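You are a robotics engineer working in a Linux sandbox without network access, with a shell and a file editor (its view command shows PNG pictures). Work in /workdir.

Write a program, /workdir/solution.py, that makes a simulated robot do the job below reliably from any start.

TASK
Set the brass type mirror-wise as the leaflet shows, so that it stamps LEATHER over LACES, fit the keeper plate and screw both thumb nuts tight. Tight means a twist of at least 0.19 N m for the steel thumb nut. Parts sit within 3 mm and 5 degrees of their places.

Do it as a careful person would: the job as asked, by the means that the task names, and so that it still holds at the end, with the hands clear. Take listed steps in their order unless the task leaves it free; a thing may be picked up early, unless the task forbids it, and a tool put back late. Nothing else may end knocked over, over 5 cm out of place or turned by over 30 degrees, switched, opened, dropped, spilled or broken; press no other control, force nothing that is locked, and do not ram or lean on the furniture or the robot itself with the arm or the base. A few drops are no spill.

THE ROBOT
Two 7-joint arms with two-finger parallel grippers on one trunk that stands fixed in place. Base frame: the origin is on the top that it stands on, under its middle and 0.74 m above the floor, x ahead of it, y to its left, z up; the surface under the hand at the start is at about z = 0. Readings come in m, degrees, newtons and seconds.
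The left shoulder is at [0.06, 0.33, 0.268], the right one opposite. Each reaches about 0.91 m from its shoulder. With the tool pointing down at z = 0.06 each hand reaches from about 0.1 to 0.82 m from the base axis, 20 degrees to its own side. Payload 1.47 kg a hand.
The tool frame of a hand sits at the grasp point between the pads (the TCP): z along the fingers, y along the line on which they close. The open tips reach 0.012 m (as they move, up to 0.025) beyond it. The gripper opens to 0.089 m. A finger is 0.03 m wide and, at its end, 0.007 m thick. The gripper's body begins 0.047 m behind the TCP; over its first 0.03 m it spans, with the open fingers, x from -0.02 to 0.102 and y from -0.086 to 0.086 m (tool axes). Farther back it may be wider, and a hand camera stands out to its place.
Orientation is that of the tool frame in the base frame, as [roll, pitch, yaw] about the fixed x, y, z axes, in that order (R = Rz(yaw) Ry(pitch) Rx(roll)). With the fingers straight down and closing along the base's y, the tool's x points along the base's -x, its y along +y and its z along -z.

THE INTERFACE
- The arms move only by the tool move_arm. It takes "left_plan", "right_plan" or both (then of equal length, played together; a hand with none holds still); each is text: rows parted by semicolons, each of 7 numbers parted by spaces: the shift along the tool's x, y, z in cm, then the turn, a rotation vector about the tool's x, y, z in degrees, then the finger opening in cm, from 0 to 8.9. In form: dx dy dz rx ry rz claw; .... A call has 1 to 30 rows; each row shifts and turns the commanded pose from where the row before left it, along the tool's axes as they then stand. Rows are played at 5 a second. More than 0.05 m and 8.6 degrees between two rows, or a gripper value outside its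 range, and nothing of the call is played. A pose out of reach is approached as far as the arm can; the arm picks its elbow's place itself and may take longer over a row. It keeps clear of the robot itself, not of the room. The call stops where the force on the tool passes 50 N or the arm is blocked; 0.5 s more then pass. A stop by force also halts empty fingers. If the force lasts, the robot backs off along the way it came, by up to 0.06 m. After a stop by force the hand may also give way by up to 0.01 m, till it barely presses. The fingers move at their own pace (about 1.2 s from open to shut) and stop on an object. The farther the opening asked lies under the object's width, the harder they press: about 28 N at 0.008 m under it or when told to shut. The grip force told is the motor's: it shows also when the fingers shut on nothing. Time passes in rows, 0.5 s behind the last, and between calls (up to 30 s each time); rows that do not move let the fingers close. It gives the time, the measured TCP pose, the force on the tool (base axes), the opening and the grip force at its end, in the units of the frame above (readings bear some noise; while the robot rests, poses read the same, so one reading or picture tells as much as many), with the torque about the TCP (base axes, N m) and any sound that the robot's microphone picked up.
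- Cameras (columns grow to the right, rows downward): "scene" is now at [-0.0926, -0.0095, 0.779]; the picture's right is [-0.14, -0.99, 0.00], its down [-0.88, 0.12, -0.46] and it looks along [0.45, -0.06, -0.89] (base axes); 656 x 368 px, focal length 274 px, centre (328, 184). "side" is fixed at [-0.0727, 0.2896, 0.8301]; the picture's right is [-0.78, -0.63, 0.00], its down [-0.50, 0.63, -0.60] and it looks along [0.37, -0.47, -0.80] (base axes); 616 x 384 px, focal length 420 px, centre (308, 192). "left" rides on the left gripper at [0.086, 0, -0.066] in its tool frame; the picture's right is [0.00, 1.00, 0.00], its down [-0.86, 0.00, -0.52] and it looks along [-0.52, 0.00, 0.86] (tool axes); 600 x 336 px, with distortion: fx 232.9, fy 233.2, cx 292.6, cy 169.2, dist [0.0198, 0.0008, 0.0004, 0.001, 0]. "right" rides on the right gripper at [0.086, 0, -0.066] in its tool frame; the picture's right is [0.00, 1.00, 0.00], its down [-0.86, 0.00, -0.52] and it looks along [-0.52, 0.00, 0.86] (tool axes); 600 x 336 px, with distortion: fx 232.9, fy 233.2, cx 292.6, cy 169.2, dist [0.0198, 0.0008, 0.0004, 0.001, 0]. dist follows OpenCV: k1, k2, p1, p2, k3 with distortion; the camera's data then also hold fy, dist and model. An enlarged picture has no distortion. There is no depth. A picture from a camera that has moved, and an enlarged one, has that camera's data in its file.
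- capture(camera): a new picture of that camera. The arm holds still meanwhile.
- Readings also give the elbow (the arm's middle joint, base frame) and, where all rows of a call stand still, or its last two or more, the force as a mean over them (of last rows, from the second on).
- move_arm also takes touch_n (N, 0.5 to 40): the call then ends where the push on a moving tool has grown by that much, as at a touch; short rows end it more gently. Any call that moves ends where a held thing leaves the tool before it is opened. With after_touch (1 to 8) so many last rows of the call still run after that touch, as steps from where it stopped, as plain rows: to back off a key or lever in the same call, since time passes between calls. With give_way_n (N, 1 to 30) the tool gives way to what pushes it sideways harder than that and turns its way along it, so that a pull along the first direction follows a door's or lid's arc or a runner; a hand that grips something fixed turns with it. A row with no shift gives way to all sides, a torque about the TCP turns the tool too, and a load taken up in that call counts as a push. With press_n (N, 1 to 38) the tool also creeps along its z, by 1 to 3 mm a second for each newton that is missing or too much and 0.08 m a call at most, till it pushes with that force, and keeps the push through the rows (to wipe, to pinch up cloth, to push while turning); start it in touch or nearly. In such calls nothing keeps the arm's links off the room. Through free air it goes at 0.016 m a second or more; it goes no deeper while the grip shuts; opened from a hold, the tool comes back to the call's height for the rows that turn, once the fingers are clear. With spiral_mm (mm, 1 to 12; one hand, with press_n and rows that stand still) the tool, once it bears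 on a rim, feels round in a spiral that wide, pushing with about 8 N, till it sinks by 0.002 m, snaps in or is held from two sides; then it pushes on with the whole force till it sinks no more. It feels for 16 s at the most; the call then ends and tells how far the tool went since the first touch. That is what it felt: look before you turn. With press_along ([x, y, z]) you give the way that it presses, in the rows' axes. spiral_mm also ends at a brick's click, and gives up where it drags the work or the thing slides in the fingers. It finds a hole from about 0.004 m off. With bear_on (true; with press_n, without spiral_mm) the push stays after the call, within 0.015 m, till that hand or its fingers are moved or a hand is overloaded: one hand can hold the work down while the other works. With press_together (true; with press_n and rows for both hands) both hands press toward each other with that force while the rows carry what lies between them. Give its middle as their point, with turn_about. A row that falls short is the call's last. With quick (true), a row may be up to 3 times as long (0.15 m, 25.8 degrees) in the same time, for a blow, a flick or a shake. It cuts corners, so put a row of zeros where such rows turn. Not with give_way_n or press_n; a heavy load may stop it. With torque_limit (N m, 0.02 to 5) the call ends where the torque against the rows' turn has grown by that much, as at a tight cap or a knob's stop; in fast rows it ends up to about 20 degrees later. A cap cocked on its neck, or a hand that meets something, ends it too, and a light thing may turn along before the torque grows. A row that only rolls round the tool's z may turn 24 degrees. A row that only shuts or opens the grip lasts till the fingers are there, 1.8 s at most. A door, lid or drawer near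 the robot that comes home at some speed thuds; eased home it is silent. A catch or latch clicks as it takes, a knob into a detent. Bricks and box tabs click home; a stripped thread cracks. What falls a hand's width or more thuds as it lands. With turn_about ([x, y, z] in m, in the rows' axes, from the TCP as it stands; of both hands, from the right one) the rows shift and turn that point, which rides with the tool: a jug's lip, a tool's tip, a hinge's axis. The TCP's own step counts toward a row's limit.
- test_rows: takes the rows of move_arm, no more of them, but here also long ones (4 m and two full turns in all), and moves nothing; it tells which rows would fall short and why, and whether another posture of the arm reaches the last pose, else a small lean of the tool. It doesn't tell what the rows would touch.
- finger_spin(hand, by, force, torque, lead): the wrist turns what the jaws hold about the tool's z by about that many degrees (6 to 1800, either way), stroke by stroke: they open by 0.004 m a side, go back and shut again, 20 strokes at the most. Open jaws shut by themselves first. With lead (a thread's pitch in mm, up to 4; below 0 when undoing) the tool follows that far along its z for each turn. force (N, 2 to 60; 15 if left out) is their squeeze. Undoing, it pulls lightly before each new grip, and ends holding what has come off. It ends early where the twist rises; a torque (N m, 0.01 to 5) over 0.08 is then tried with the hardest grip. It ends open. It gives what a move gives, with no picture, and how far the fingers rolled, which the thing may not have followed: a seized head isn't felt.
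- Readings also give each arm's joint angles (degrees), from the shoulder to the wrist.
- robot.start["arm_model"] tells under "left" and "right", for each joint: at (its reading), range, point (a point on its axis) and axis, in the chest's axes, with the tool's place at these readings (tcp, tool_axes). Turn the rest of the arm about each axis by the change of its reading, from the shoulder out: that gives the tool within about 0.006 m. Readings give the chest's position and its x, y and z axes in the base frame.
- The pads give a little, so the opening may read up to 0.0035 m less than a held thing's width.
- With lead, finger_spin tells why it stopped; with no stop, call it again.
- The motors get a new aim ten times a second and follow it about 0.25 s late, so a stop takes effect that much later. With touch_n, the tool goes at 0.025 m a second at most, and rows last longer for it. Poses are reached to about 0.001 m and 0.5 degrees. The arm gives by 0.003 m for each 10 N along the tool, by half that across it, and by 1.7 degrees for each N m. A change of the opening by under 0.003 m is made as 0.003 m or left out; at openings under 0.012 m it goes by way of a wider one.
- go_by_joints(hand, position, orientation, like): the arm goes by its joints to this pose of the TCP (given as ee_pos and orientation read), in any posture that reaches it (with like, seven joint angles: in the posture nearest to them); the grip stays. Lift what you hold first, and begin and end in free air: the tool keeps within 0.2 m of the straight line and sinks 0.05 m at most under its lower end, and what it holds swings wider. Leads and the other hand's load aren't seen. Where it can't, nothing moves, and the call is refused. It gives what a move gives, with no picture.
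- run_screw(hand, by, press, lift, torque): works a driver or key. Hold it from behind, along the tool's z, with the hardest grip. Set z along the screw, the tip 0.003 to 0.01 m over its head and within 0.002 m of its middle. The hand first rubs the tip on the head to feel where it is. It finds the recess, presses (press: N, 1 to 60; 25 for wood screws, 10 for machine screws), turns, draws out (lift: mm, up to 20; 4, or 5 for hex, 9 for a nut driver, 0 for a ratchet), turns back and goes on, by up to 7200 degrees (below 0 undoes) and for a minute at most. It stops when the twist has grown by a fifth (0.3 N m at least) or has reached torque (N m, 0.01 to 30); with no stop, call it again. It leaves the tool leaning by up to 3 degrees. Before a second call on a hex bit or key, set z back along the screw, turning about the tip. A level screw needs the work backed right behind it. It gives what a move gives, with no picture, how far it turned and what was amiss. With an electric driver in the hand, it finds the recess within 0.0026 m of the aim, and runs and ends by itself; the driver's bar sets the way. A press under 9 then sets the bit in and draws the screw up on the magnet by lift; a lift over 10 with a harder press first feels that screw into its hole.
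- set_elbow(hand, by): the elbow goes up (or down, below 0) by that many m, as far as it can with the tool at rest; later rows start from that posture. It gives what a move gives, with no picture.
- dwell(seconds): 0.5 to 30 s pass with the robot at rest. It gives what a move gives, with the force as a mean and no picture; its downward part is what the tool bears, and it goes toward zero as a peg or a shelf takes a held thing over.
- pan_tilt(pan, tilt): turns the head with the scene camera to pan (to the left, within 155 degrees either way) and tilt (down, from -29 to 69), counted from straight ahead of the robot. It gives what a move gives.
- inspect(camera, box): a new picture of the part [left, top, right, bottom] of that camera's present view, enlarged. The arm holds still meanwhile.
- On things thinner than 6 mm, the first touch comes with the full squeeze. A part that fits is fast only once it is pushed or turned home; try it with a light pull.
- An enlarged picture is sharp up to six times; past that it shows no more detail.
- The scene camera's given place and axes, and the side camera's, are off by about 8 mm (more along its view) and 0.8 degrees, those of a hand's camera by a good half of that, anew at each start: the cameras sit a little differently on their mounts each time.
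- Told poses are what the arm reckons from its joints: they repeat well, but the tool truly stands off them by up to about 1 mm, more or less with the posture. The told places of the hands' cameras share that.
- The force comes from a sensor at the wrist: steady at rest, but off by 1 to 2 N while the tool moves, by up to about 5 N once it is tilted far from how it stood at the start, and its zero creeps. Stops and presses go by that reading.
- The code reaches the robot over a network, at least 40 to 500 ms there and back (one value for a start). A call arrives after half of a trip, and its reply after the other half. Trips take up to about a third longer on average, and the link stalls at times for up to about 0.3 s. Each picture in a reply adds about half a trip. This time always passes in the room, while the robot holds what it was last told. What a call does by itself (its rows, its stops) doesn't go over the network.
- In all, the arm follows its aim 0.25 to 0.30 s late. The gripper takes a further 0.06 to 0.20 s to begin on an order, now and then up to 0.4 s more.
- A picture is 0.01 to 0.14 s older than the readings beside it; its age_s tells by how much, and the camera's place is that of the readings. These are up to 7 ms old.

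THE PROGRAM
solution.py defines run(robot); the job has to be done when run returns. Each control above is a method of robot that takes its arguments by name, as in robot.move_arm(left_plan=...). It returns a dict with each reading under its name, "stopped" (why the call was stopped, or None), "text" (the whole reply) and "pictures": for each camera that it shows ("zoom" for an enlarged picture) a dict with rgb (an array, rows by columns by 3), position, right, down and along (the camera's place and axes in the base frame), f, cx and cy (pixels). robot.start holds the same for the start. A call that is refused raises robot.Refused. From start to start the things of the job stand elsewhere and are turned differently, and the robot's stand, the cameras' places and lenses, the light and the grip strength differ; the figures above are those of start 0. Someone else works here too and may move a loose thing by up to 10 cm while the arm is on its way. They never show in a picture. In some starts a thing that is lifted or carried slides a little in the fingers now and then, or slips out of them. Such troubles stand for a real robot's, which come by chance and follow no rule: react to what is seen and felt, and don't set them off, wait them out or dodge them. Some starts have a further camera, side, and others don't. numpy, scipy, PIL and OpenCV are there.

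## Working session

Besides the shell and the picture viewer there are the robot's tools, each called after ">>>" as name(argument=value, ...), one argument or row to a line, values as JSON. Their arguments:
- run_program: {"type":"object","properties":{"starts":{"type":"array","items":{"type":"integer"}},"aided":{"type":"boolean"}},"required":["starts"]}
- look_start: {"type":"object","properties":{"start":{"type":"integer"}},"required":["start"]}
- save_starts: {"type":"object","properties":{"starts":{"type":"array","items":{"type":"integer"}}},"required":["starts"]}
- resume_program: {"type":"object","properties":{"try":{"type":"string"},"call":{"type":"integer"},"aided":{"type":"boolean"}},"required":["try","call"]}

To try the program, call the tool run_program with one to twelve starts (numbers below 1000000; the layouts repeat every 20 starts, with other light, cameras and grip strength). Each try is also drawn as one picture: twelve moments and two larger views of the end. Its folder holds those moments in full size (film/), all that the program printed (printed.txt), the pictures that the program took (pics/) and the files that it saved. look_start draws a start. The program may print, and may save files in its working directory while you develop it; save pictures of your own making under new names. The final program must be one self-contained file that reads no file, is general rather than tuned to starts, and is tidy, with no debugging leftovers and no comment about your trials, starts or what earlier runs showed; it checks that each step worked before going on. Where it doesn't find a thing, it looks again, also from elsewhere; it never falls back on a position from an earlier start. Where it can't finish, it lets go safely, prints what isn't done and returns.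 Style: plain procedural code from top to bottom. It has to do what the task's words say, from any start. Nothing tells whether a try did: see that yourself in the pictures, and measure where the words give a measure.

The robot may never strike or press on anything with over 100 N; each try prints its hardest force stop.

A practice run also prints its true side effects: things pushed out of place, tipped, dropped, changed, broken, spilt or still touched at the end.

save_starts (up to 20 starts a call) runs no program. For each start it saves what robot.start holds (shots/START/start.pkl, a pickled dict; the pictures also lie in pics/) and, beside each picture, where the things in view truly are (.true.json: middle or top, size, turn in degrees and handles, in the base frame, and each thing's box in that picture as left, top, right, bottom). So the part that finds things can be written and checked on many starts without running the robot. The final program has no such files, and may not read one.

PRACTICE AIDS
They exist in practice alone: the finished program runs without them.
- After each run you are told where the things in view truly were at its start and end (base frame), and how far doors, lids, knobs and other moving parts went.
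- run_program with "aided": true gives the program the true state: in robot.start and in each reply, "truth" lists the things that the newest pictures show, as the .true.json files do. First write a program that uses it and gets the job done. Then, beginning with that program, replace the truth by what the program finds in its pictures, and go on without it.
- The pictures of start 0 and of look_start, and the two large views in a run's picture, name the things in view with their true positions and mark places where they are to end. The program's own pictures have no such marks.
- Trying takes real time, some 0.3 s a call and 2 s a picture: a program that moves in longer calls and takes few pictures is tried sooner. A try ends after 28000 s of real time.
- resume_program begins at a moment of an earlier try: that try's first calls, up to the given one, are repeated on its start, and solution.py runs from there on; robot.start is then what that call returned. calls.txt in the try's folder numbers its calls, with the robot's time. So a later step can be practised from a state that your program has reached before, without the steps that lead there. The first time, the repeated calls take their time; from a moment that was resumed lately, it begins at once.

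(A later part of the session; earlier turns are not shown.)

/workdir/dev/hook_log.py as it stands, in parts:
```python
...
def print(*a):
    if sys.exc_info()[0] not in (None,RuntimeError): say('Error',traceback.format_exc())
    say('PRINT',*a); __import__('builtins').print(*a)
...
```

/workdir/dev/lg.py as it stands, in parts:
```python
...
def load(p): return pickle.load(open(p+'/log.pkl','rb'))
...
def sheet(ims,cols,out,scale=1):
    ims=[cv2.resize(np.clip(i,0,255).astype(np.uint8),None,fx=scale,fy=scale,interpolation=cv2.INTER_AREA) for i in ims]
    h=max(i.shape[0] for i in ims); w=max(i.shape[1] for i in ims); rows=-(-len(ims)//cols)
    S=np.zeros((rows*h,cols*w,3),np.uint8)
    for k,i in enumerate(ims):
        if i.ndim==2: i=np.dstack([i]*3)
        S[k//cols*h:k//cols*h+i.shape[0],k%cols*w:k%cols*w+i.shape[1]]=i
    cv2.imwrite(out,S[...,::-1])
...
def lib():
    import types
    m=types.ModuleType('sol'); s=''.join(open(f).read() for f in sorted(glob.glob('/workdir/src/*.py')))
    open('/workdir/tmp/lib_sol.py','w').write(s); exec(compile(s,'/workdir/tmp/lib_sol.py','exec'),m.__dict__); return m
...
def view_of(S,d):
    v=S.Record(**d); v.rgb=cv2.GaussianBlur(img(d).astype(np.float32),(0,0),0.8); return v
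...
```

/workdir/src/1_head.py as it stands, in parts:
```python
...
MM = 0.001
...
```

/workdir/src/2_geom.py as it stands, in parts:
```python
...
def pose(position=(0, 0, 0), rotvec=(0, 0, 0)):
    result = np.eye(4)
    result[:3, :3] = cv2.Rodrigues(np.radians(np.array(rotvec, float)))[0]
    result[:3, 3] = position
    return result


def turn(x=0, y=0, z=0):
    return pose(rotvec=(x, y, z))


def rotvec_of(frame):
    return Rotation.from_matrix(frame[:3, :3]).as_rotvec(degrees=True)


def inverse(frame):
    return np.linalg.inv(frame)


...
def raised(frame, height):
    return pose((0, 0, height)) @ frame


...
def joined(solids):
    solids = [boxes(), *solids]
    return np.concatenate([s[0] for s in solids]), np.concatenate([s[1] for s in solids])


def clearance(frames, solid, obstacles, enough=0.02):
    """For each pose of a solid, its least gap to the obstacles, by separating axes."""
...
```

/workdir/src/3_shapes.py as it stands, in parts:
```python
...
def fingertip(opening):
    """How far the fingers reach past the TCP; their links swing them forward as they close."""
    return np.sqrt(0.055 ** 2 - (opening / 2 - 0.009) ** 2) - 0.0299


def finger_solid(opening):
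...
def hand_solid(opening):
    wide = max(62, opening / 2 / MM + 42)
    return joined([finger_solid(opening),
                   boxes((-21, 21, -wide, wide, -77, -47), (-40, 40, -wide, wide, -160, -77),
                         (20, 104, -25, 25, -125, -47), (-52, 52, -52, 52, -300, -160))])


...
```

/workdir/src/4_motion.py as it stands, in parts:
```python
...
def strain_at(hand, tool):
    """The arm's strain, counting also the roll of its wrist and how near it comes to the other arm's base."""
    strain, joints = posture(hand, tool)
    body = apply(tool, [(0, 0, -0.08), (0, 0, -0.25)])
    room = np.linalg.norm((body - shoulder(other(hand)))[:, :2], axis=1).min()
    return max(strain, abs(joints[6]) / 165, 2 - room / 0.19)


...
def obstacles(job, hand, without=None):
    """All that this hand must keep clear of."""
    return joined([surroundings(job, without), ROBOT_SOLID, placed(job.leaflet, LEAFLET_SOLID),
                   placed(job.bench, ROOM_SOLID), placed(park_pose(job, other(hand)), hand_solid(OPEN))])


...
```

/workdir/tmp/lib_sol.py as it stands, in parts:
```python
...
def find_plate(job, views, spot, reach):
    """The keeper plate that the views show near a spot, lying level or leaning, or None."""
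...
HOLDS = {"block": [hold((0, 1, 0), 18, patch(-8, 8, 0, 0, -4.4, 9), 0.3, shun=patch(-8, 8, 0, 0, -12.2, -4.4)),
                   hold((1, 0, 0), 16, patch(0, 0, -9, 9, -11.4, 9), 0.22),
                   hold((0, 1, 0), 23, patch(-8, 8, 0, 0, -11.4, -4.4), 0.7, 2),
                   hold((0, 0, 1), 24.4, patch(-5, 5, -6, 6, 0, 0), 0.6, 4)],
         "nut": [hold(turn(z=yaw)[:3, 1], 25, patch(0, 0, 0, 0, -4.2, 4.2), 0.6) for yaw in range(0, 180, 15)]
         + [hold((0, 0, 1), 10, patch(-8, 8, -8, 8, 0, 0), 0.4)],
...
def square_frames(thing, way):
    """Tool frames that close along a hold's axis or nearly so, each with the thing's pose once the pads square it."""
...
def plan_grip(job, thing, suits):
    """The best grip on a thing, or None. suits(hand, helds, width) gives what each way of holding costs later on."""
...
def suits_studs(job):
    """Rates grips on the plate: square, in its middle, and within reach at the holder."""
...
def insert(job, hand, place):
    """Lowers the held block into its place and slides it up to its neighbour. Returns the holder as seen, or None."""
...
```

```bash
cd /workdir && cat > tmp/t_pg.py <<'EOF'
import sys,re,time; sys.path.insert(0,'dev')
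from lg import *
S=lib(); np.set_printoptions(precision=1,suppress=True,linewidth=200); MM=.001
r=sys.argv[1]; L,_=load(r)
for tag,call,views,extra in L:
    if tag=='look' and str(call) in sys.argv[2:]:
        job=extra[1]; vs=[view_of(S,d) for d in views]; p=S.find_plate(job,vs,extra[0],0.12); job.things.append(p)
        print(call,(S.inverse(job.holder)@p.pose)[:3,3]*1000,S.rotvec_of(p.pose))
        for way in S.HOLDS['plate']:
            for square,squared,askew in S.square_frames(p,way):
                for tilt in (0,-20,20):
                    mid=square@S.turn(y=tilt)@S.pose((0,0,-S.fingertip(way.width)+0.001))
                    sol=S.joined([S.hand_solid(way.width+.0055),S.finger_solid(way.width)])
                    print(' w%.0f tilt %d'%(way.width*1000,tilt),mid[:3,2],mid[:3,0],[('%.2f'%max(S.strain_at(h,S.raised(mid,z)) for z in (0,.08)),'%.1f'%(S.clearance([mid],sol,S.obstacles(job,h,p))[0]*1000)) for h in S.HANDS])
        pickle.dump((job,p),open('tmp/pg_%s_%d.pkl'%(r[-3:],call),'wb'))
        g=S.plan_grip(job,p,S.suits_studs(job)); print(g and (g.hand,g.width,g.cost))
        sheet([v.rgb for v in vs],2,'tmp/m.png',1)
EOF
python3 tmp/t_pg.py runs/027_start245 1166; python3 tmp/t_pg.py runs/027_start240 1213
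```

```text
1166 [-21.8 -12.1  18. ] [ -0.    0.  -13.7]
 w60 tilt 0 [-0. -0. -1.] [ 0.2  1.  -0. ] [('0.77', '0.6'), ('0.74', '0.6')]
 w60 tilt -20 [-0.1 -0.3 -0.9] [ 0.2  0.9 -0.3] [('0.85', '-3.1'), ('0.44', '-3.1')]
 w60 tilt 20 [ 0.1  0.3 -0.9] [0.2 0.9 0.3] [('0.89', '-3.5'), ('1.00', '-3.5')]
 w60 tilt 0 [ 0.  0. -1.] [-0.2 -1.  -0. ] [('0.74', '0.6'), ('0.94', '0.6')]
 w60 tilt -20 [ 0.1  0.3 -0.9] [-0.2 -0.9 -0.3] [('0.51', '-3.5'), ('1.00', '-3.5')]
 w60 tilt 20 [-0.1 -0.3 -0.9] [-0.2 -0.9  0.3] [('0.85', '-3.1'), ('0.99', '-3.1')]
 w14 tilt 0 [-0. -0. -1.] [ 0.2  1.  -0. ] [('0.77', '0.6'), ('0.73', '0.6')]
 w14 tilt -20 [-0.1 -0.3 -0.9] [ 0.2  0.9 -0.3] [('0.84', '-3.1'), ('0.43', '-3.1')]
 w14 tilt 20 [ 0.1  0.3 -0.9] [0.2 0.9 0.3] [('0.88', '-4.2'), ('1.00', '-4.2')]
 w14 tilt 0 [ 0.  0. -1.] [-0.2 -1.  -0. ] [('0.73', '0.6'), ('0.94', '0.6')]
 w14 tilt -20 [ 0.1  0.3 -0.9] [-0.2 -0.9 -0.3] [('0.50', '-4.2'), ('1.00', '-4.2')]
 w14 tilt 20 [-0.1 -0.3 -0.9] [-0.2 -0.9  0.3] [('0.84', '-3.1'), ('0.99', '-3.1')]
None
1213 [-42.   24.    4.7] [ -0.  -38.2   0.7]
 w60 tilt 0 [ 0.6  0.  -0.8] [-0.  1. -0.] [('0.90', '-45.5'), ('0.71', '-45.5')]
 w60 tilt -20 [ 0.6 -0.3 -0.7] [ 0.2  0.9 -0.3] [('0.88', '-34.5'), ('0.66', '-34.5')]
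 w60 tilt 20 [ 0.6  0.4 -0.7] [-0.2  0.9  0.3] [('0.94', '-9.2'), ('0.92', '-9.2')]
 w60 tilt 0 [ 0.6  0.  -0.8] [ 0. -1. -0.] [('0.69', '-45.5'), ('0.91', '-45.5')]
 w60 tilt -20 [ 0.6  0.4 -0.7] [ 0.2 -0.9 -0.3] [('0.80', '-9.2'), ('0.92', '-9.2')]
 w60 tilt 20 [ 0.6 -0.3 -0.7] [-0.2 -0.9  0.3] [('0.88', '-34.5'), ('0.94', '-34.5')]
 w14 tilt 0 [ 0.6  0.  -0.8] [-0.  1. -0.] [('0.90', '-48.1'), ('0.70', '-48.1')]
 w14 tilt -20 [ 0.6 -0.3 -0.7] [ 0.2  0.9 -0.3] [('0.88', '-34.5'), ('0.67', '-34.5')]
 w14 tilt 20 [ 0.6  0.4 -0.7] [-0.2  0.9  0.3] [('0.94', '-9.2'), ('0.92', '-9.2')]
 w14 tilt 0 [ 0.6  0.  -0.8] [ 0. -1. -0.] [('0.68', '-48.1'), ('0.91', '-48.1')]
 w14 tilt -20 [ 0.6  0.4 -0.7] [ 0.2 -0.9 -0.3] [('0.81', '-9.2'), ('0.92', '-9.2')]
 w14 tilt 20 [ 0.6 -0.3 -0.7] [-0.2 -0.9  0.3] [('0.88', '-34.5'), ('0.94', '-34.5')]
None
```

View /workdir/tmp/m.png

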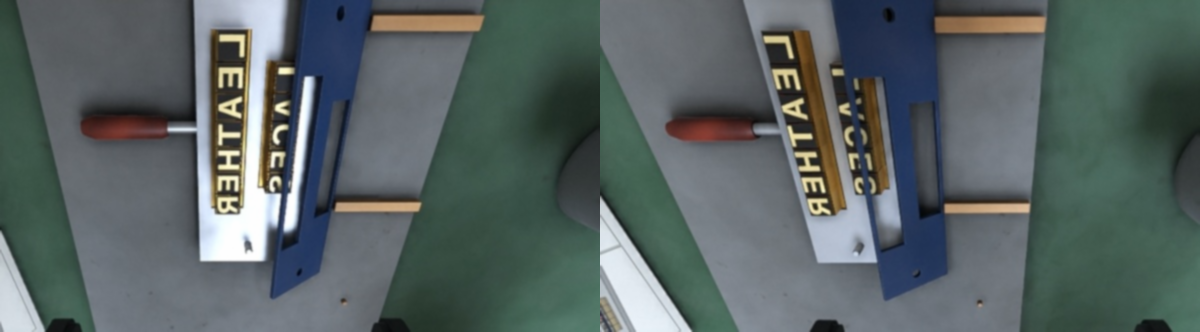

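```bash
cd /workdir && cp -r src tmp/src_ctx7a && wc -l src/*.py && cat src/1_head.py src/2_geom.py src/3_shapes.py
```

```text
   40 src/1_head.py
  127 src/2_geom.py
  122 src/3_shapes.py
  202 src/4_motion.py
  211 src/5_vision.py
  118 src/6_setup.py
  247 src/7_things.py
  180 src/8_stock.py
  154 src/9_grips.py
  187 src/a_handle.py
  164 src/b_type.py
   77 src/c_plate.py
  139 src/d_nuts.py
   37 src/e_run.py
 2005 total
"""Sets brass type for LEATHER over LACES, fits the keeper plate and tightens both thumb nuts.

Poses are 4 x 4 matrices in the base frame; lengths are in metres and angles in degrees.
The holder's frame lies in the middle of its top face, with x toward its handle.
The bench's frame is where the holder's was when it was first seen.
A block's frame lies in its middle, with y toward the letter's head and z out of its face.
A nut's faces look alike, but its thread takes one way round only; its z is the way thought to belong on top.
"""
from itertools import product
from operator import itemgetter
from types import SimpleNamespace as Record

import cv2
import numpy as np
from scipy.spatial.transform import Rotation

MM = 0.001
RATING, SUPPORT = itemgetter(0), itemgetter(1)  # of a rated option, and of a fitted pose
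HANDS = ("left", "right")
SIDE = {"left": 1, "right": -1}

BOARD_TOP = 14 * MM
HOLDER_TOP = 30 * MM
SLOT_DEPTH = 8 * MM
STUD_Y = 88 * MM
STUD_HEIGHT = 13 * MM
ROWS = (("LEATHER", 17 * MM, 57.2 * MM), ("LACES", -17 * MM, 41.1 * MM))  # word, x, half length
BLOCK_HALF = np.array([8, 11.5, 12.2]) * MM
PLATE_HALF = np.array([30, 102, 2]) * MM
NUT_HALF = np.array([12.5, 12.5, 5]) * MM
LEAFLET_LEAN = 32

TRAVEL_Z = 0.115
CLOSE_LOOKS = ((0.056, 0.09, 0.105), (0.016, 0, 0.105), (0.056, -0.09, 0.105))
WIDE_LOOKS = ((0.01, 0.06, 0.17), (0.01, -0.06, 0.17))
OPEN = 0.0885
SPINNING_OPENING = 0.033
NUT_TORQUE = 0.28


# ---------------------------------------------------------------- geometry

def pose(position=(0, 0, 0), rotvec=(0, 0, 0)):
    result = np.eye(4)
    result[:3, :3] = cv2.Rodrigues(np.radians(np.array(rotvec, float)))[0]
    result[:3, 3] = position
    return result


def turn(x=0, y=0, z=0):
    return pose(rotvec=(x, y, z))


def rotvec_of(frame):
    return Rotation.from_matrix(frame[:3, :3]).as_rotvec(degrees=True)


def inverse(frame):
    return np.linalg.inv(frame)


def apply(frame, points):
    return np.asarray(points) @ frame[:3, :3].T + frame[:3, 3]


def moved_to(frame, position):
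    result = frame.copy()
    result[:3, 3] = position
    return result


def raised(frame, height):
    return pose((0, 0, height)) @ frame


def unit(vector):
    return vector / np.maximum(np.linalg.norm(vector, axis=-1, keepdims=True), 1e-9)


def heading(vector):
    return np.degrees(np.arctan2(vector[1], vector[0]))


def wrap(angle):
    return (angle + 180) % 360 - 180


def slant(vector):
    """The angle between a unit vector and straight up."""
    return np.degrees(np.arccos(np.clip(vector[2], -1, 1)))


def apart(one, another):
    """The distance and the angle between two poses."""
    step = inverse(one) @ another
    return np.linalg.norm(step[:3, 3]), np.linalg.norm(rotvec_of(step))


def level(frame):
    """The frame turned by the least angle that points its z straight up."""
    axis = unit(np.cross(frame[:3, 2], [0, 0, 1]))
    return moved_to(pose(rotvec=axis * slant(frame[:3, 2])) @ frame, frame[:3, 3])


def tool_down(position, yaw, tilt=0):
    """A tool pose with the fingers down; a positive tilt raises the camera."""
    return pose(position) @ turn(z=yaw) @ turn(y=180) @ turn(y=tilt)


def boxes(*spans):
    """Boxes, as frames and half sizes, from (x0, x1, y0, y1, z0, z1) in mm."""
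    spans = np.array(spans, float).reshape(-1, 3, 2) * MM
    frames = np.tile(np.eye(4), (len(spans), 1, 1))
    frames[:, :3, 3] = spans.mean(axis=2)
    return frames, np.abs(spans[..., 1] - spans[..., 0]) / 2


def corners(solid):
    """For each box, its eight corners."""
    signs = np.array(list(np.ndindex(2, 2, 2))) * 2 - 1
    return np.array([apply(frame, signs * half) for frame, half in zip(*solid)])


def placed(frame, solid):
    return frame @ solid[0], solid[1]


def joined(solids):
    solids = [boxes(), *solids]
    return np.concatenate([s[0] for s in solids]), np.concatenate([s[1] for s in solids])


def clearance(frames, solid, obstacles, enough=0.02):
    """For each pose of a solid, its least gap to the obstacles, by separating axes."""
    moving = np.asarray(frames)[:, None] @ solid[0]
    offset = moving[:, :, None, :3, 3] - obstacles[0][:, :3, 3]
    outside = np.abs(np.einsum("nmoi,oij->nmoj", offset, obstacles[0][:, :3, :3])) - obstacles[1]
    rough = np.linalg.norm(np.maximum(outside, 0), axis=-1) - np.linalg.norm(solid[1], axis=1)[:, None]
    n, m, o = np.nonzero(rough < enough)
    axes = moving[n, m, :3, :3]
    r = axes.transpose(0, 2, 1) @ obstacles[0][o, :3, :3]
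    t = np.einsum("ki,kij->kj", -offset[n, m, o], axes)
    a, b, size = solid[1][m], obstacles[1][o], np.abs(r)
    gap = np.maximum((np.abs(t) - a - np.einsum("kij,kj->ki", size, b)).max(axis=1),
                     (np.abs(np.einsum("ki,kij->kj", t, r)) - b - np.einsum("ki,kij->kj", a, size)).max(axis=1))
    for i, j in np.ndindex(3, 3):
        i1, i2, j1, j2 = (i + 1) % 3, (i + 2) % 3, (j + 1) % 3, (j + 2) % 3
        along = (np.abs(t[:, i2] * r[:, i1, j] - t[:, i1] * r[:, i2, j])
                 - a[:, i1] * size[:, i2, j] - a[:, i2] * size[:, i1, j]
                 - b[:, j1] * size[:, i, j2] - b[:, j2] * size[:, i, j1])
        length = np.hypot(r[:, i1, j], r[:, i2, j])
        gap = np.where(length > 0.05, np.maximum(gap, along / np.maximum(length, 0.05)), gap)
    least = np.full(len(moving), enough)
    np.minimum.at(least, n, gap)
    return least


def hidden(points, eye, solid, shrink=0.0):
    """Tells for each point whether a box stands between it and the eye."""
    frames, halves = solid[0], solid[1] - shrink
    start = np.einsum("oi,oij->oj", eye - frames[:, :3, 3], frames[:, :3, :3])
    way = np.einsum("ni,oij->noj", points - eye, frames[:, :3, :3]) + 1e-12
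    one, other = (-halves - start) / way, (halves - start) / way
    enter, leave = np.minimum(one, other).max(axis=2), np.maximum(one, other).min(axis=2)
    return ((enter < leave) & (enter < 1) & (leave > 0)).any(axis=1)


# ---------------------------------------------------------------- shapes

def edges(corners, step, closed=True, sign=0):
    """Points along a line of corners given in mm, as rows of (point, direction, sign).

    The sign is 1 where the left of the line, seen from above, is the brighter side, else 0.
    """
    corners = np.array(corners, float)
    if closed:
        corners = np.vstack([corners, corners[:1]])
    rows = []
    for start, end in zip(corners, corners[1:]):
        count = max(1, round(np.linalg.norm(end - start) / step))
        for part in (np.arange(count) + 0.5) / count:
            rows.append([*(start + (end - start) * part) * MM, *unit(end - start), sign])
    return np.array(rows)


def rectangle(x0, x1, y0, y1, z):
    return [(x0, y0, z), (x1, y0, z), (x1, y1, z), (x0, y1, z)]


def ring(radius, z, count):
    angles = np.linspace(0, 2 * np.pi, count, endpoint=False)
    zero = np.zeros(count)
    return np.column_stack([radius * MM * np.cos(angles), radius * MM * np.sin(angles), zero + z * MM,
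                            -np.sin(angles), np.cos(angles), zero, zero])


def fingertip(opening):
    """How far the fingers reach past the TCP; their links swing them forward as they close."""
    return np.sqrt(0.055 ** 2 - (opening / 2 - 0.009) ** 2) - 0.0299


def finger_solid(opening):
    gap, tip = opening / 2 / MM, fingertip(opening) / MM
    spans = []
    for s in (-1, 1):
        spans += [(-15.5, 15.5, s * gap, s * (gap + 7), tip - 40, tip),
                  (-12, 12, s * gap, s * (gap + 13.5), tip - 40, tip - 6),
                  (-16, 16, s * gap, s * (gap + 34), tip - 72, tip - 40)]
    return boxes(*spans)


def hand_solid(opening):
    wide = max(62, opening / 2 / MM + 42)
    return joined([finger_solid(opening),
                   boxes((-21, 21, -wide, wide, -77, -47), (-40, 40, -wide, wide, -160, -77),
                         (20, 104, -25, 25, -125, -47), (-52, 52, -52, 52, -300, -160))])


HOLDER_OUTLINE = edges(rectangle(-37.8, 37.8, -104.8, 104.8, 0), 2.5, sign=1)
HOLDER_SLOTS = np.vstack([edges(rectangle(5, 29, -57.2, 57.2, 0), 2.5),
                          edges(rectangle(-29, -5, -41.1, 41.1, 0), 2.5)])
HOLDER_HANDLE = np.vstack([edges([(58, y, -8), (110, y, -8)], 2.5, closed=False) for y in (-7, 7)])
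BOARD_OUTLINE = edges(rectangle(-135, 145, -300, 300, -16), 8)
BOARD_SOLID = boxes((-135, 145, -300, 300, -30, -16))
HOLDER_SOLID = boxes((-38, 38, -105, 105, -16, -8), (-38, -29, -105, 105, -8, 0), (-5, 5, -105, 105, -8, 0),
                     (29, 38, -105, 105, -8, 0), (5, 29, 57, 105, -8, 0), (5, 29, -105, -57, -8, 0),
                     (-29, -5, 41, 105, -8, 0), (-29, -5, -105, -41, -8, 0), (38, 117, -8, 8, -16, 0),
                     (-3, 3, 85, 91, 0, 13), (-3, 3, -91, -85, 0, 13))
RESTS_SOLID = boxes((-134, -66, 55, 65, -16, -8), (-134, -66, -65, -55, -16, -8),
                    (-97.5, -92.5, 157.5, 162.5, -16, -11), (-97.5, -92.5, -162.5, -157.5, -16, -11))
TABLE_SOLID = boxes((-500, 1000, -1000, 1000, -100, 0))
ROBOT_SOLID = boxes((-60, 65, -60, 60, 0, 800), (-10, 130, 260, 400, 0, 330), (-10, 130, -400, -260, 0, 330))

ROOM_SOLID = boxes((-500, 600, 680, 900, 0, 900), (-500, 600, -900, -680, 0, 900), (390, 600, -900, 900, 0, 900),
                   (270, 600, 300, 900, 0, 900), (270, 600, -900, -300, 0, 900))  # the hands keep out of these

LEAFLET_FOOT = edges([(x, y, z) for x, y, z in ((37.5, 210, 60), (0, 210, 0), (0, -210, 0), (37.5, -210, 60))],
                     5, closed=False, sign=1)
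LEAFLET_SOLID = placed(turn(y=LEAFLET_LEAN), boxes((-1, 10, -213, 213, 0, 300)))

BLOCK_SOLID = boxes((-8, 8, -11.5, 11.5, -12.2, -4.4), (-8, 8, -9, 9, -4.4, 9.6), (-6.2, 6.2, -7, 7, 9.6, 12.2))
BLOCK_CORE = boxes((-8, 8, -11.5, 11.5, -11.4, -4.4), (-8, 8, -9, 9, -11.4, 9.6))
BLOCK_PANEL = rectangle(-7.45, 7.45, -7.95, 7.95, 10.6)
BLOCK_PROFILE = [(-11.5, -11.7), (11.5, -11.7), (11.5, -4.4), (9, -4.4), (9, 9.6), (-9, 9.6), (-9, -4.4),
                 (-11.5, -4.4)]
BLOCK_EDGES = np.vstack([edges([(x, y, z) for y, z in BLOCK_PROFILE], 1.5) for x in (-8, 8)]
                        + [edges([(-8, y, z), (8, y, z)], 1.5, closed=False) for y, z in BLOCK_PROFILE])

BRASS_AREA = 600 * MM ** 2  # about what a block shows
LETTER_OUTLINES = {  # the raised, mirrored letters as x,y in tenths of a mm; a bar parts off an inner outline
    "L": "53,68 23,68 23,-45 -53,-45 -53,-68 53,-68",
    "E": "-49,68 -49,45 25,45 25,12 -43,12 -43,-11 25,-11 25,-45 -53,-45 -53,-68 53,-68 53,68",
    "A": "-16,68 -61,-68 -35,-68 -23,-33 23,-33 35,-68 61,-68 16,68 | 0,45 17,-11 -17,-11",
    "T": "61,68 -61,68 -61,45 -15,45 -15,-68 15,-68 15,45 61,45",
    "H": "61,68 31,68 31,14 -31,14 -31,68 -61,68 -61,-68 -31,-68 -31,-10 31,-10 31,-68 61,-68",
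    "R": "-16,68 -28,65 -42,58 -49,51 -54,42 -56,32 -55,19 -52,10 -47,1 -38,-6 -27,-11 -62,-68 -30,-68 0,-16 32,-16 "
         "32,-68 61,-68 61,68 | -26,34 -20,42 -12,45 32,45 32,6 -6,6 -17,9 -23,14 -27,23",
    "C": "-14,68 -28,65 -42,57 -54,46 -60,31 -37,24 -27,38 -15,44 -2,46 10,44 18,40 27,29 32,15 32,-7 28,-25 18,-39 "
         "8,-44 -10,-45 -22,-41 -31,-34 -38,-20 -62,-30 -51,-49 -42,-57 -23,-66 -10,-68 15,-66 27,-62 38,-55 46,-48 "
         "53,-38 58,-25 61,-10 61,7 56,32 51,43 36,58 23,64 6,68",
    "S": "-19,67 -37,62 -50,52 -57,34 -29,31 -24,39 -16,45 -5,48 6,48 16,45 22,42 26,33 24,25 15,19 -34,7 -51,-3 "
         "-59,-13 -61,-26 -60,-37 -55,-49 -47,-57 -38,-62 -26,-66 -13,-68 5,-68 20,-66 33,-63 45,-57 57,-44 62,-31 "
         "34,-27 28,-36 18,-44 -6,-47 -17,-45 -25,-42 -31,-36 -32,-28 -29,-22 -21,-16 26,-4 44,5 52,14 55,25 55,39 "
         "50,50 38,60 16,67",
}
LETTERS = {letter: [np.array([(*map(int, point.split(",")), 122) for point in part.split()]) / 10
                    for part in text.split("|")] for letter, text in LETTER_OUTLINES.items()}
LETTER_EDGES = {letter: np.vstack([edges(part, 0.7, sign=1) for part in parts]) for letter, parts in LETTERS.items()}

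PLATE_SOLID = boxes((-30, -26.8, -102, 102, -2, 2), (-7.2, 7.2, -102, 102, -2, 2), (26.8, 30, -102, 102, -2, 2),
                    (7.2, 26.8, 57.3, 102, -2, 2), (7.2, 26.8, -102, -57.3, -2, 2),
                    (-26.8, -7.2, 41.3, 102, -2, 2), (-26.8, -7.2, -102, -41.3, -2, 2))
PLATE_HULL = boxes((-30, 30, -102, 102, -2, 2))
PLATE_EDGES = np.vstack([edges(rectangle(-30, 30, -102, 102, 2), 2.5),
                         edges(rectangle(7.2, 26.8, -57.3, 57.3, 2), 2.5),
                         edges(rectangle(-26.8, -7.2, -41.3, 41.3, 2), 2.5),
                         ring(3.6, 2, 16) + [0, STUD_Y, 0, 0, 0, 0, 0],
                         ring(3.6, 2, 16) - [0, STUD_Y, 0, 0, 0, 0, 0]])

NUT_SOLID = joined([placed(turn(z=a), boxes((-12.3, 12.3, -3.3, 3.3, -5, 5))) for a in range(0, 180, 30)])
NUT_CORE = joined([placed(turn(z=a), boxes((-11.3, 11.3, -3, 3, -4.7, 4.7))) for a in range(0, 180, 30)])
NUT_EDGES = np.vstack([ring(11.7, 4.75, 48), ring(11.7, -4.75, 48), ring(3.45, 4.65, 24), ring(3.45, -4.65, 24)])

SOLIDS = {"block": BLOCK_SOLID, "nut": NUT_SOLID, "plate": PLATE_SOLID}
HULLS = {"block": boxes((-8, 8, -9, 9, -12.2, 12.2)), "nut": boxes((-12, 12, -12, 12, -5, 5)), "plate": PLATE_SOLID}
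CORES = {"block": BLOCK_CORE, "nut": NUT_CORE, "plate": None}
COUNTS = {"block": 12, "nut": 2}
```

```bash
cd /workdir && cat src/4_motion.py
```

```text
# ---------------------------------------------------------------- moving

def tool_pose(reading, hand):
    result = pose(reading[hand + "_ee_pos"])
    result[:3, :3] = Rotation.from_euler("xyz", reading[hand + "_orientation"], degrees=True).as_matrix()
    return result


def other(hand):
    return HANDS[1 - HANDS.index(hand)]


def shoulder(hand):
    return np.array([0.06, 0.33 * SIDE[hand], 0.268])


def posture(hand, tool):
    """The arm's strain (1 at the edge of what is safe) and roughly its joint angles, with the elbow on top."""
    along = tool[:3, 2]
    flange = tool[:3, 3] - 0.247 * along - shoulder(hand)
    forearm = np.array([*unit(flange[:2]), -0.6])
    for _ in range(4):
        offset = unit(forearm - along * (forearm @ along))
        wrist = flange - 0.076 * offset
        out, span = np.hypot(*wrist[:2]), np.linalg.norm(wrist)
        rise = np.arctan2(wrist[2], out) + np.arccos(np.clip((span ** 2 - 0.0347) / (0.5954 * span), -1, 1))
        dip = np.arctan2(wrist[2] - 0.2977 * np.sin(rise), out - 0.2977 * np.cos(rise)) - 0.2225
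        forearm = np.array([*unit(wrist[:2]) * np.cos(dip), np.sin(dip)])
    bend = np.degrees(np.arccos(np.clip(forearm @ along, -1, 1)))
    inward = -SIDE[hand] * heading(wrist)
    elbow_out = -0.2977 * np.cos(rise) * np.sin(np.radians(np.clip(inward + 25, 0, 90)))
    strain = max(abs(span - 0.392) / 0.242, (100 - bend) / 88, (bend - 100) / 50, elbow_out / 0.14)
    return strain, [inward, 80 - np.degrees(rise), 0, 10 + np.degrees(rise - dip), 0, bend,
                    SIDE[hand] * heading(offset @ tool[:3, :3])]


def strain_at(hand, tool):
    """The arm's strain, counting also the roll of its wrist and how near it comes to the other arm's base."""
    strain, joints = posture(hand, tool)
    body = apply(tool, [(0, 0, -0.08), (0, 0, -0.25)])
    room = np.linalg.norm((body - shoulder(other(hand)))[:, :2], axis=1).min()
    return max(strain, abs(joints[6]) / 165, 2 - room / 0.19)


def thing_solid(thing):
    return placed(thing.pose, SOLIDS[thing.kind])


def fixtures(job):
    return joined([TABLE_SOLID, placed(job.bench, joined([BOARD_SOLID, RESTS_SOLID])),
                   placed(job.holder, HOLDER_SOLID)])


def surroundings(job, without=None):
    return joined([fixtures(job)] + [thing_solid(thing) for thing in job.things if thing is not without])


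def obstacles(job, hand, without=None):
    """All that this hand must keep clear of."""
    return joined([surroundings(job, without), ROBOT_SOLID, placed(job.leaflet, LEAFLET_SOLID),
                   placed(job.bench, ROOM_SOLID), placed(park_pose(job, other(hand)), hand_solid(OPEN))])


def park_pose(job, hand):
    return tool_down((0.36, job.bench[1, 3] + 0.52 * SIDE[hand], 0.2), 180)


def swing_and_yaw(tool):
    """Splits a tool's attitude into a lean, as a rotation vector, and a yaw."""
    upright = level(tool @ turn(y=180))
    return rotvec_of(tool @ turn(y=180) @ inverse(upright)), heading(upright[:3, 0])


def between(start, end, laps=0, pivot=None, stride=0.045, swing=7):
    """Poses from start to end, at most a stride and a swing apart: straight, or in an arc about a pivot."""
    (lean0, yaw0), (lean1, yaw1) = swing_and_yaw(start), swing_and_yaw(end)
    spin = wrap(yaw1 - yaw0) + 360 * laps
    a, b = start[:3, 3], end[:3, 3]
    length = np.linalg.norm(b - a) * (1 if pivot is None else 1.3)
    count = int(np.ceil(max(length / stride, np.hypot(spin, np.linalg.norm(lean1 - lean0)) / swing, 1)))
    poses = []
    for part in np.arange(1, count + 1) / count:
        point = a + (b - a) * part
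        if pivot is not None:
            radius = (1 - part) * np.hypot(*(a - pivot)[:2]) + part * np.hypot(*(b - pivot)[:2])
            point[:2] = pivot[:2] + radius * unit((point - pivot)[:2])
        poses.append(pose(point, lean0 + (lean1 - lean0) * part) @ tool_down((0, 0, 0), yaw0 + spin * part))
    return poses


def play(job, hand, poses, opening=None, **options):
    """Moves a hand through poses. Returns why it stopped early, or None."""
    arm = job.arms[hand]
    arm.opening = arm.opening if opening is None else opening
    for first in range(0, len(poses), 30):
        chain = [arm.aim] + poses[first:first + 30]
        steps = [inverse(a) @ b for a, b in zip(chain, chain[1:])]
        rows = [[*step[:3, 3] * 100, *rotvec_of(step), arm.opening * 100] for step in steps]
        plan = ";".join(" ".join(f"{value:.4f}" for value in row) for row in rows)
        job.reading = job.robot.move_arm(**{hand + "_plan": plan}, **options)
        stopped = job.reading["stopped"] or ("out of reach" if "out of reach" in job.reading["text"] else None)
        arm.aim = tool_pose(job.reading, hand) if stopped or "press_n" in options else chain[-1]
        if stopped:
            return stopped
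    return None


def slide(job, hand, goal, stride=0.045, rest=0, opening=None, **options):
    """Moves a hand straight to a goal nearby, and rests there for some rows."""
    return play(job, hand, between(job.arms[hand].aim, goal, stride=stride) + [goal] * rest, opening, **options)


def settle(job, hand, goal):
    """Brings a hand that is in free air, and near its goal, exactly there."""
    for _ in range(3):
        job.arms[hand].aim = tool_pose(job.reading, hand)
        distance, angle = apart(job.arms[hand].aim, goal)
        if distance < 0.3 * MM and angle < 0.3:
            break
        stopped = slide(job, hand, goal, stride=0.01, rest=1)
        if stopped:
            return stopped
    return None


def set_grip(job, hand, opening):
    play(job, hand, [job.arms[hand].aim] * 2, opening)
    return job.reading[hand + "_grip_width"]


def hop(job, hand, goals):
    """Goes to poses in free air by the joints, which keeps the elbow on top. Returns why it stopped early."""
    for goal in goals:
        try:
            job.reading = job.robot.go_by_joints(
                hand=hand, position=goal[:3, 3].tolist(), like=[float(angle) for angle in posture(hand, goal)[1]],
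                orientation=Rotation.from_matrix(goal[:3, :3]).as_euler("xyz", degrees=True).tolist())
            job.arms[hand].aim, stopped = tool_pose(job.reading, hand), job.reading["stopped"]
        except job.robot.Refused:  # near the other arm, only rows are allowed
            stopped = slide(job, hand, goal)
        if stopped:
            return stopped
    return None


def route(job, hand, start, end, solid):
    """Short hops on a safe way between two poses at travelling height, or None if there is no such way."""
    avoid = obstacles(job, hand)
    room = min(clearance([start, end], solid, avoid).min() - MM, 0.012)
    limit = max(1.03, posture(hand, start)[0] + 0.05, posture(hand, end)[0] + 0.02)
    roll = job.reading[hand + "_joint angles"][6]
    via = tool_down((0.36, 0.1 * SIDE[hand], 0.14), 180 + heading((0.3, -0.23 * SIDE[hand])))
    ways = [[(start, end, laps, pivot)] for pivot in (None, shoulder(hand)) for laps in (0, -1, 1)]
    backed = [pose((-0.07, 0, 0.02)) @ tool for tool in (start, end)]  # away from the leaflet
    ways += [[(start, backed[0]), (*backed, laps), (backed[1], end)] for laps in (0, -1, 1)]
    for out, back in product((0, -1, 1), repeat=2):
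        ways += [[(start, via, out), (via, end, back)],
                 [(start, backed[0]), (backed[0], via, out), (via, backed[1], back), (backed[1], end)]]
    for legs in ways:
        steps = [step for leg in legs for step in between(*leg, stride=0.02)]
        strains, joints = zip(*(posture(hand, step) for step in steps))
        rolls = np.unwrap([roll] + [angles[6] for angles in joints], period=360)
        wound_up = np.abs(rolls[1:]).max() > max(178, abs(rolls[1]))
        if max(strains) <= limit and not wound_up and clearance(steps, solid, avoid).min() > room:
            return [step for leg in legs for step in between(*leg, stride=0.12, swing=100)]
    return None


def cross(job, hand, goal, opening=None):
    """Lifts a hand and its load, carries them across and lowers them to a goal. Returns why it stopped early."""
    arm = job.arms[hand]
    arm.parked, arm.aim = False, tool_pose(job.reading, hand)
    opening = arm.opening if opening is None else opening
    solid = hand_solid(min(opening, arm.opening))
    if arm.load is not None:
        solid = joined([hand_solid(arm.grip.width), placed(arm.grip.held, SOLIDS[arm.load.kind])])
        direct = between(arm.aim, goal, stride=0.02)
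        if len(direct) < 7 and clearance(direct, solid, obstacles(job, hand)).min() > 0.012:
            return slide(job, hand, goal, stride=0.02, rest=2)
    start, end = (raised(tool, max(0, TRAVEL_Z - tool[2, 3])) for tool in (arm.aim, goal))
    hops = route(job, hand, start, end, solid)
    stopped = "no safe way" if hops is None else None
    if not stopped and (apart(arm.aim, start)[0] > 5 * MM or opening < arm.opening):
        stopped = slide(job, hand, start, opening=min(opening, arm.opening))
    stopped = stopped or hop(job, hand, hops) or slide(job, hand, goal, stride=0.02, rest=2, opening=opening)
    if stopped:
        arm.setbacks += [goal] * (5 if hops is None else 1)
    return stopped


def park(job, hand):
    if not job.arms[hand].parked and all(cross(job, hand, park_pose(job, hand)) for _ in range(3)):
        raise RuntimeError(f"the {hand} hand cannot get out of the way")
    job.arms[hand].parked = True


def travel(job, hand, goal, opening=None):
    """Takes a hand to a goal while the other one is parked. Returns why it stopped early."""
    park(job, other(hand))
    return cross(job, hand, goal, opening)
```

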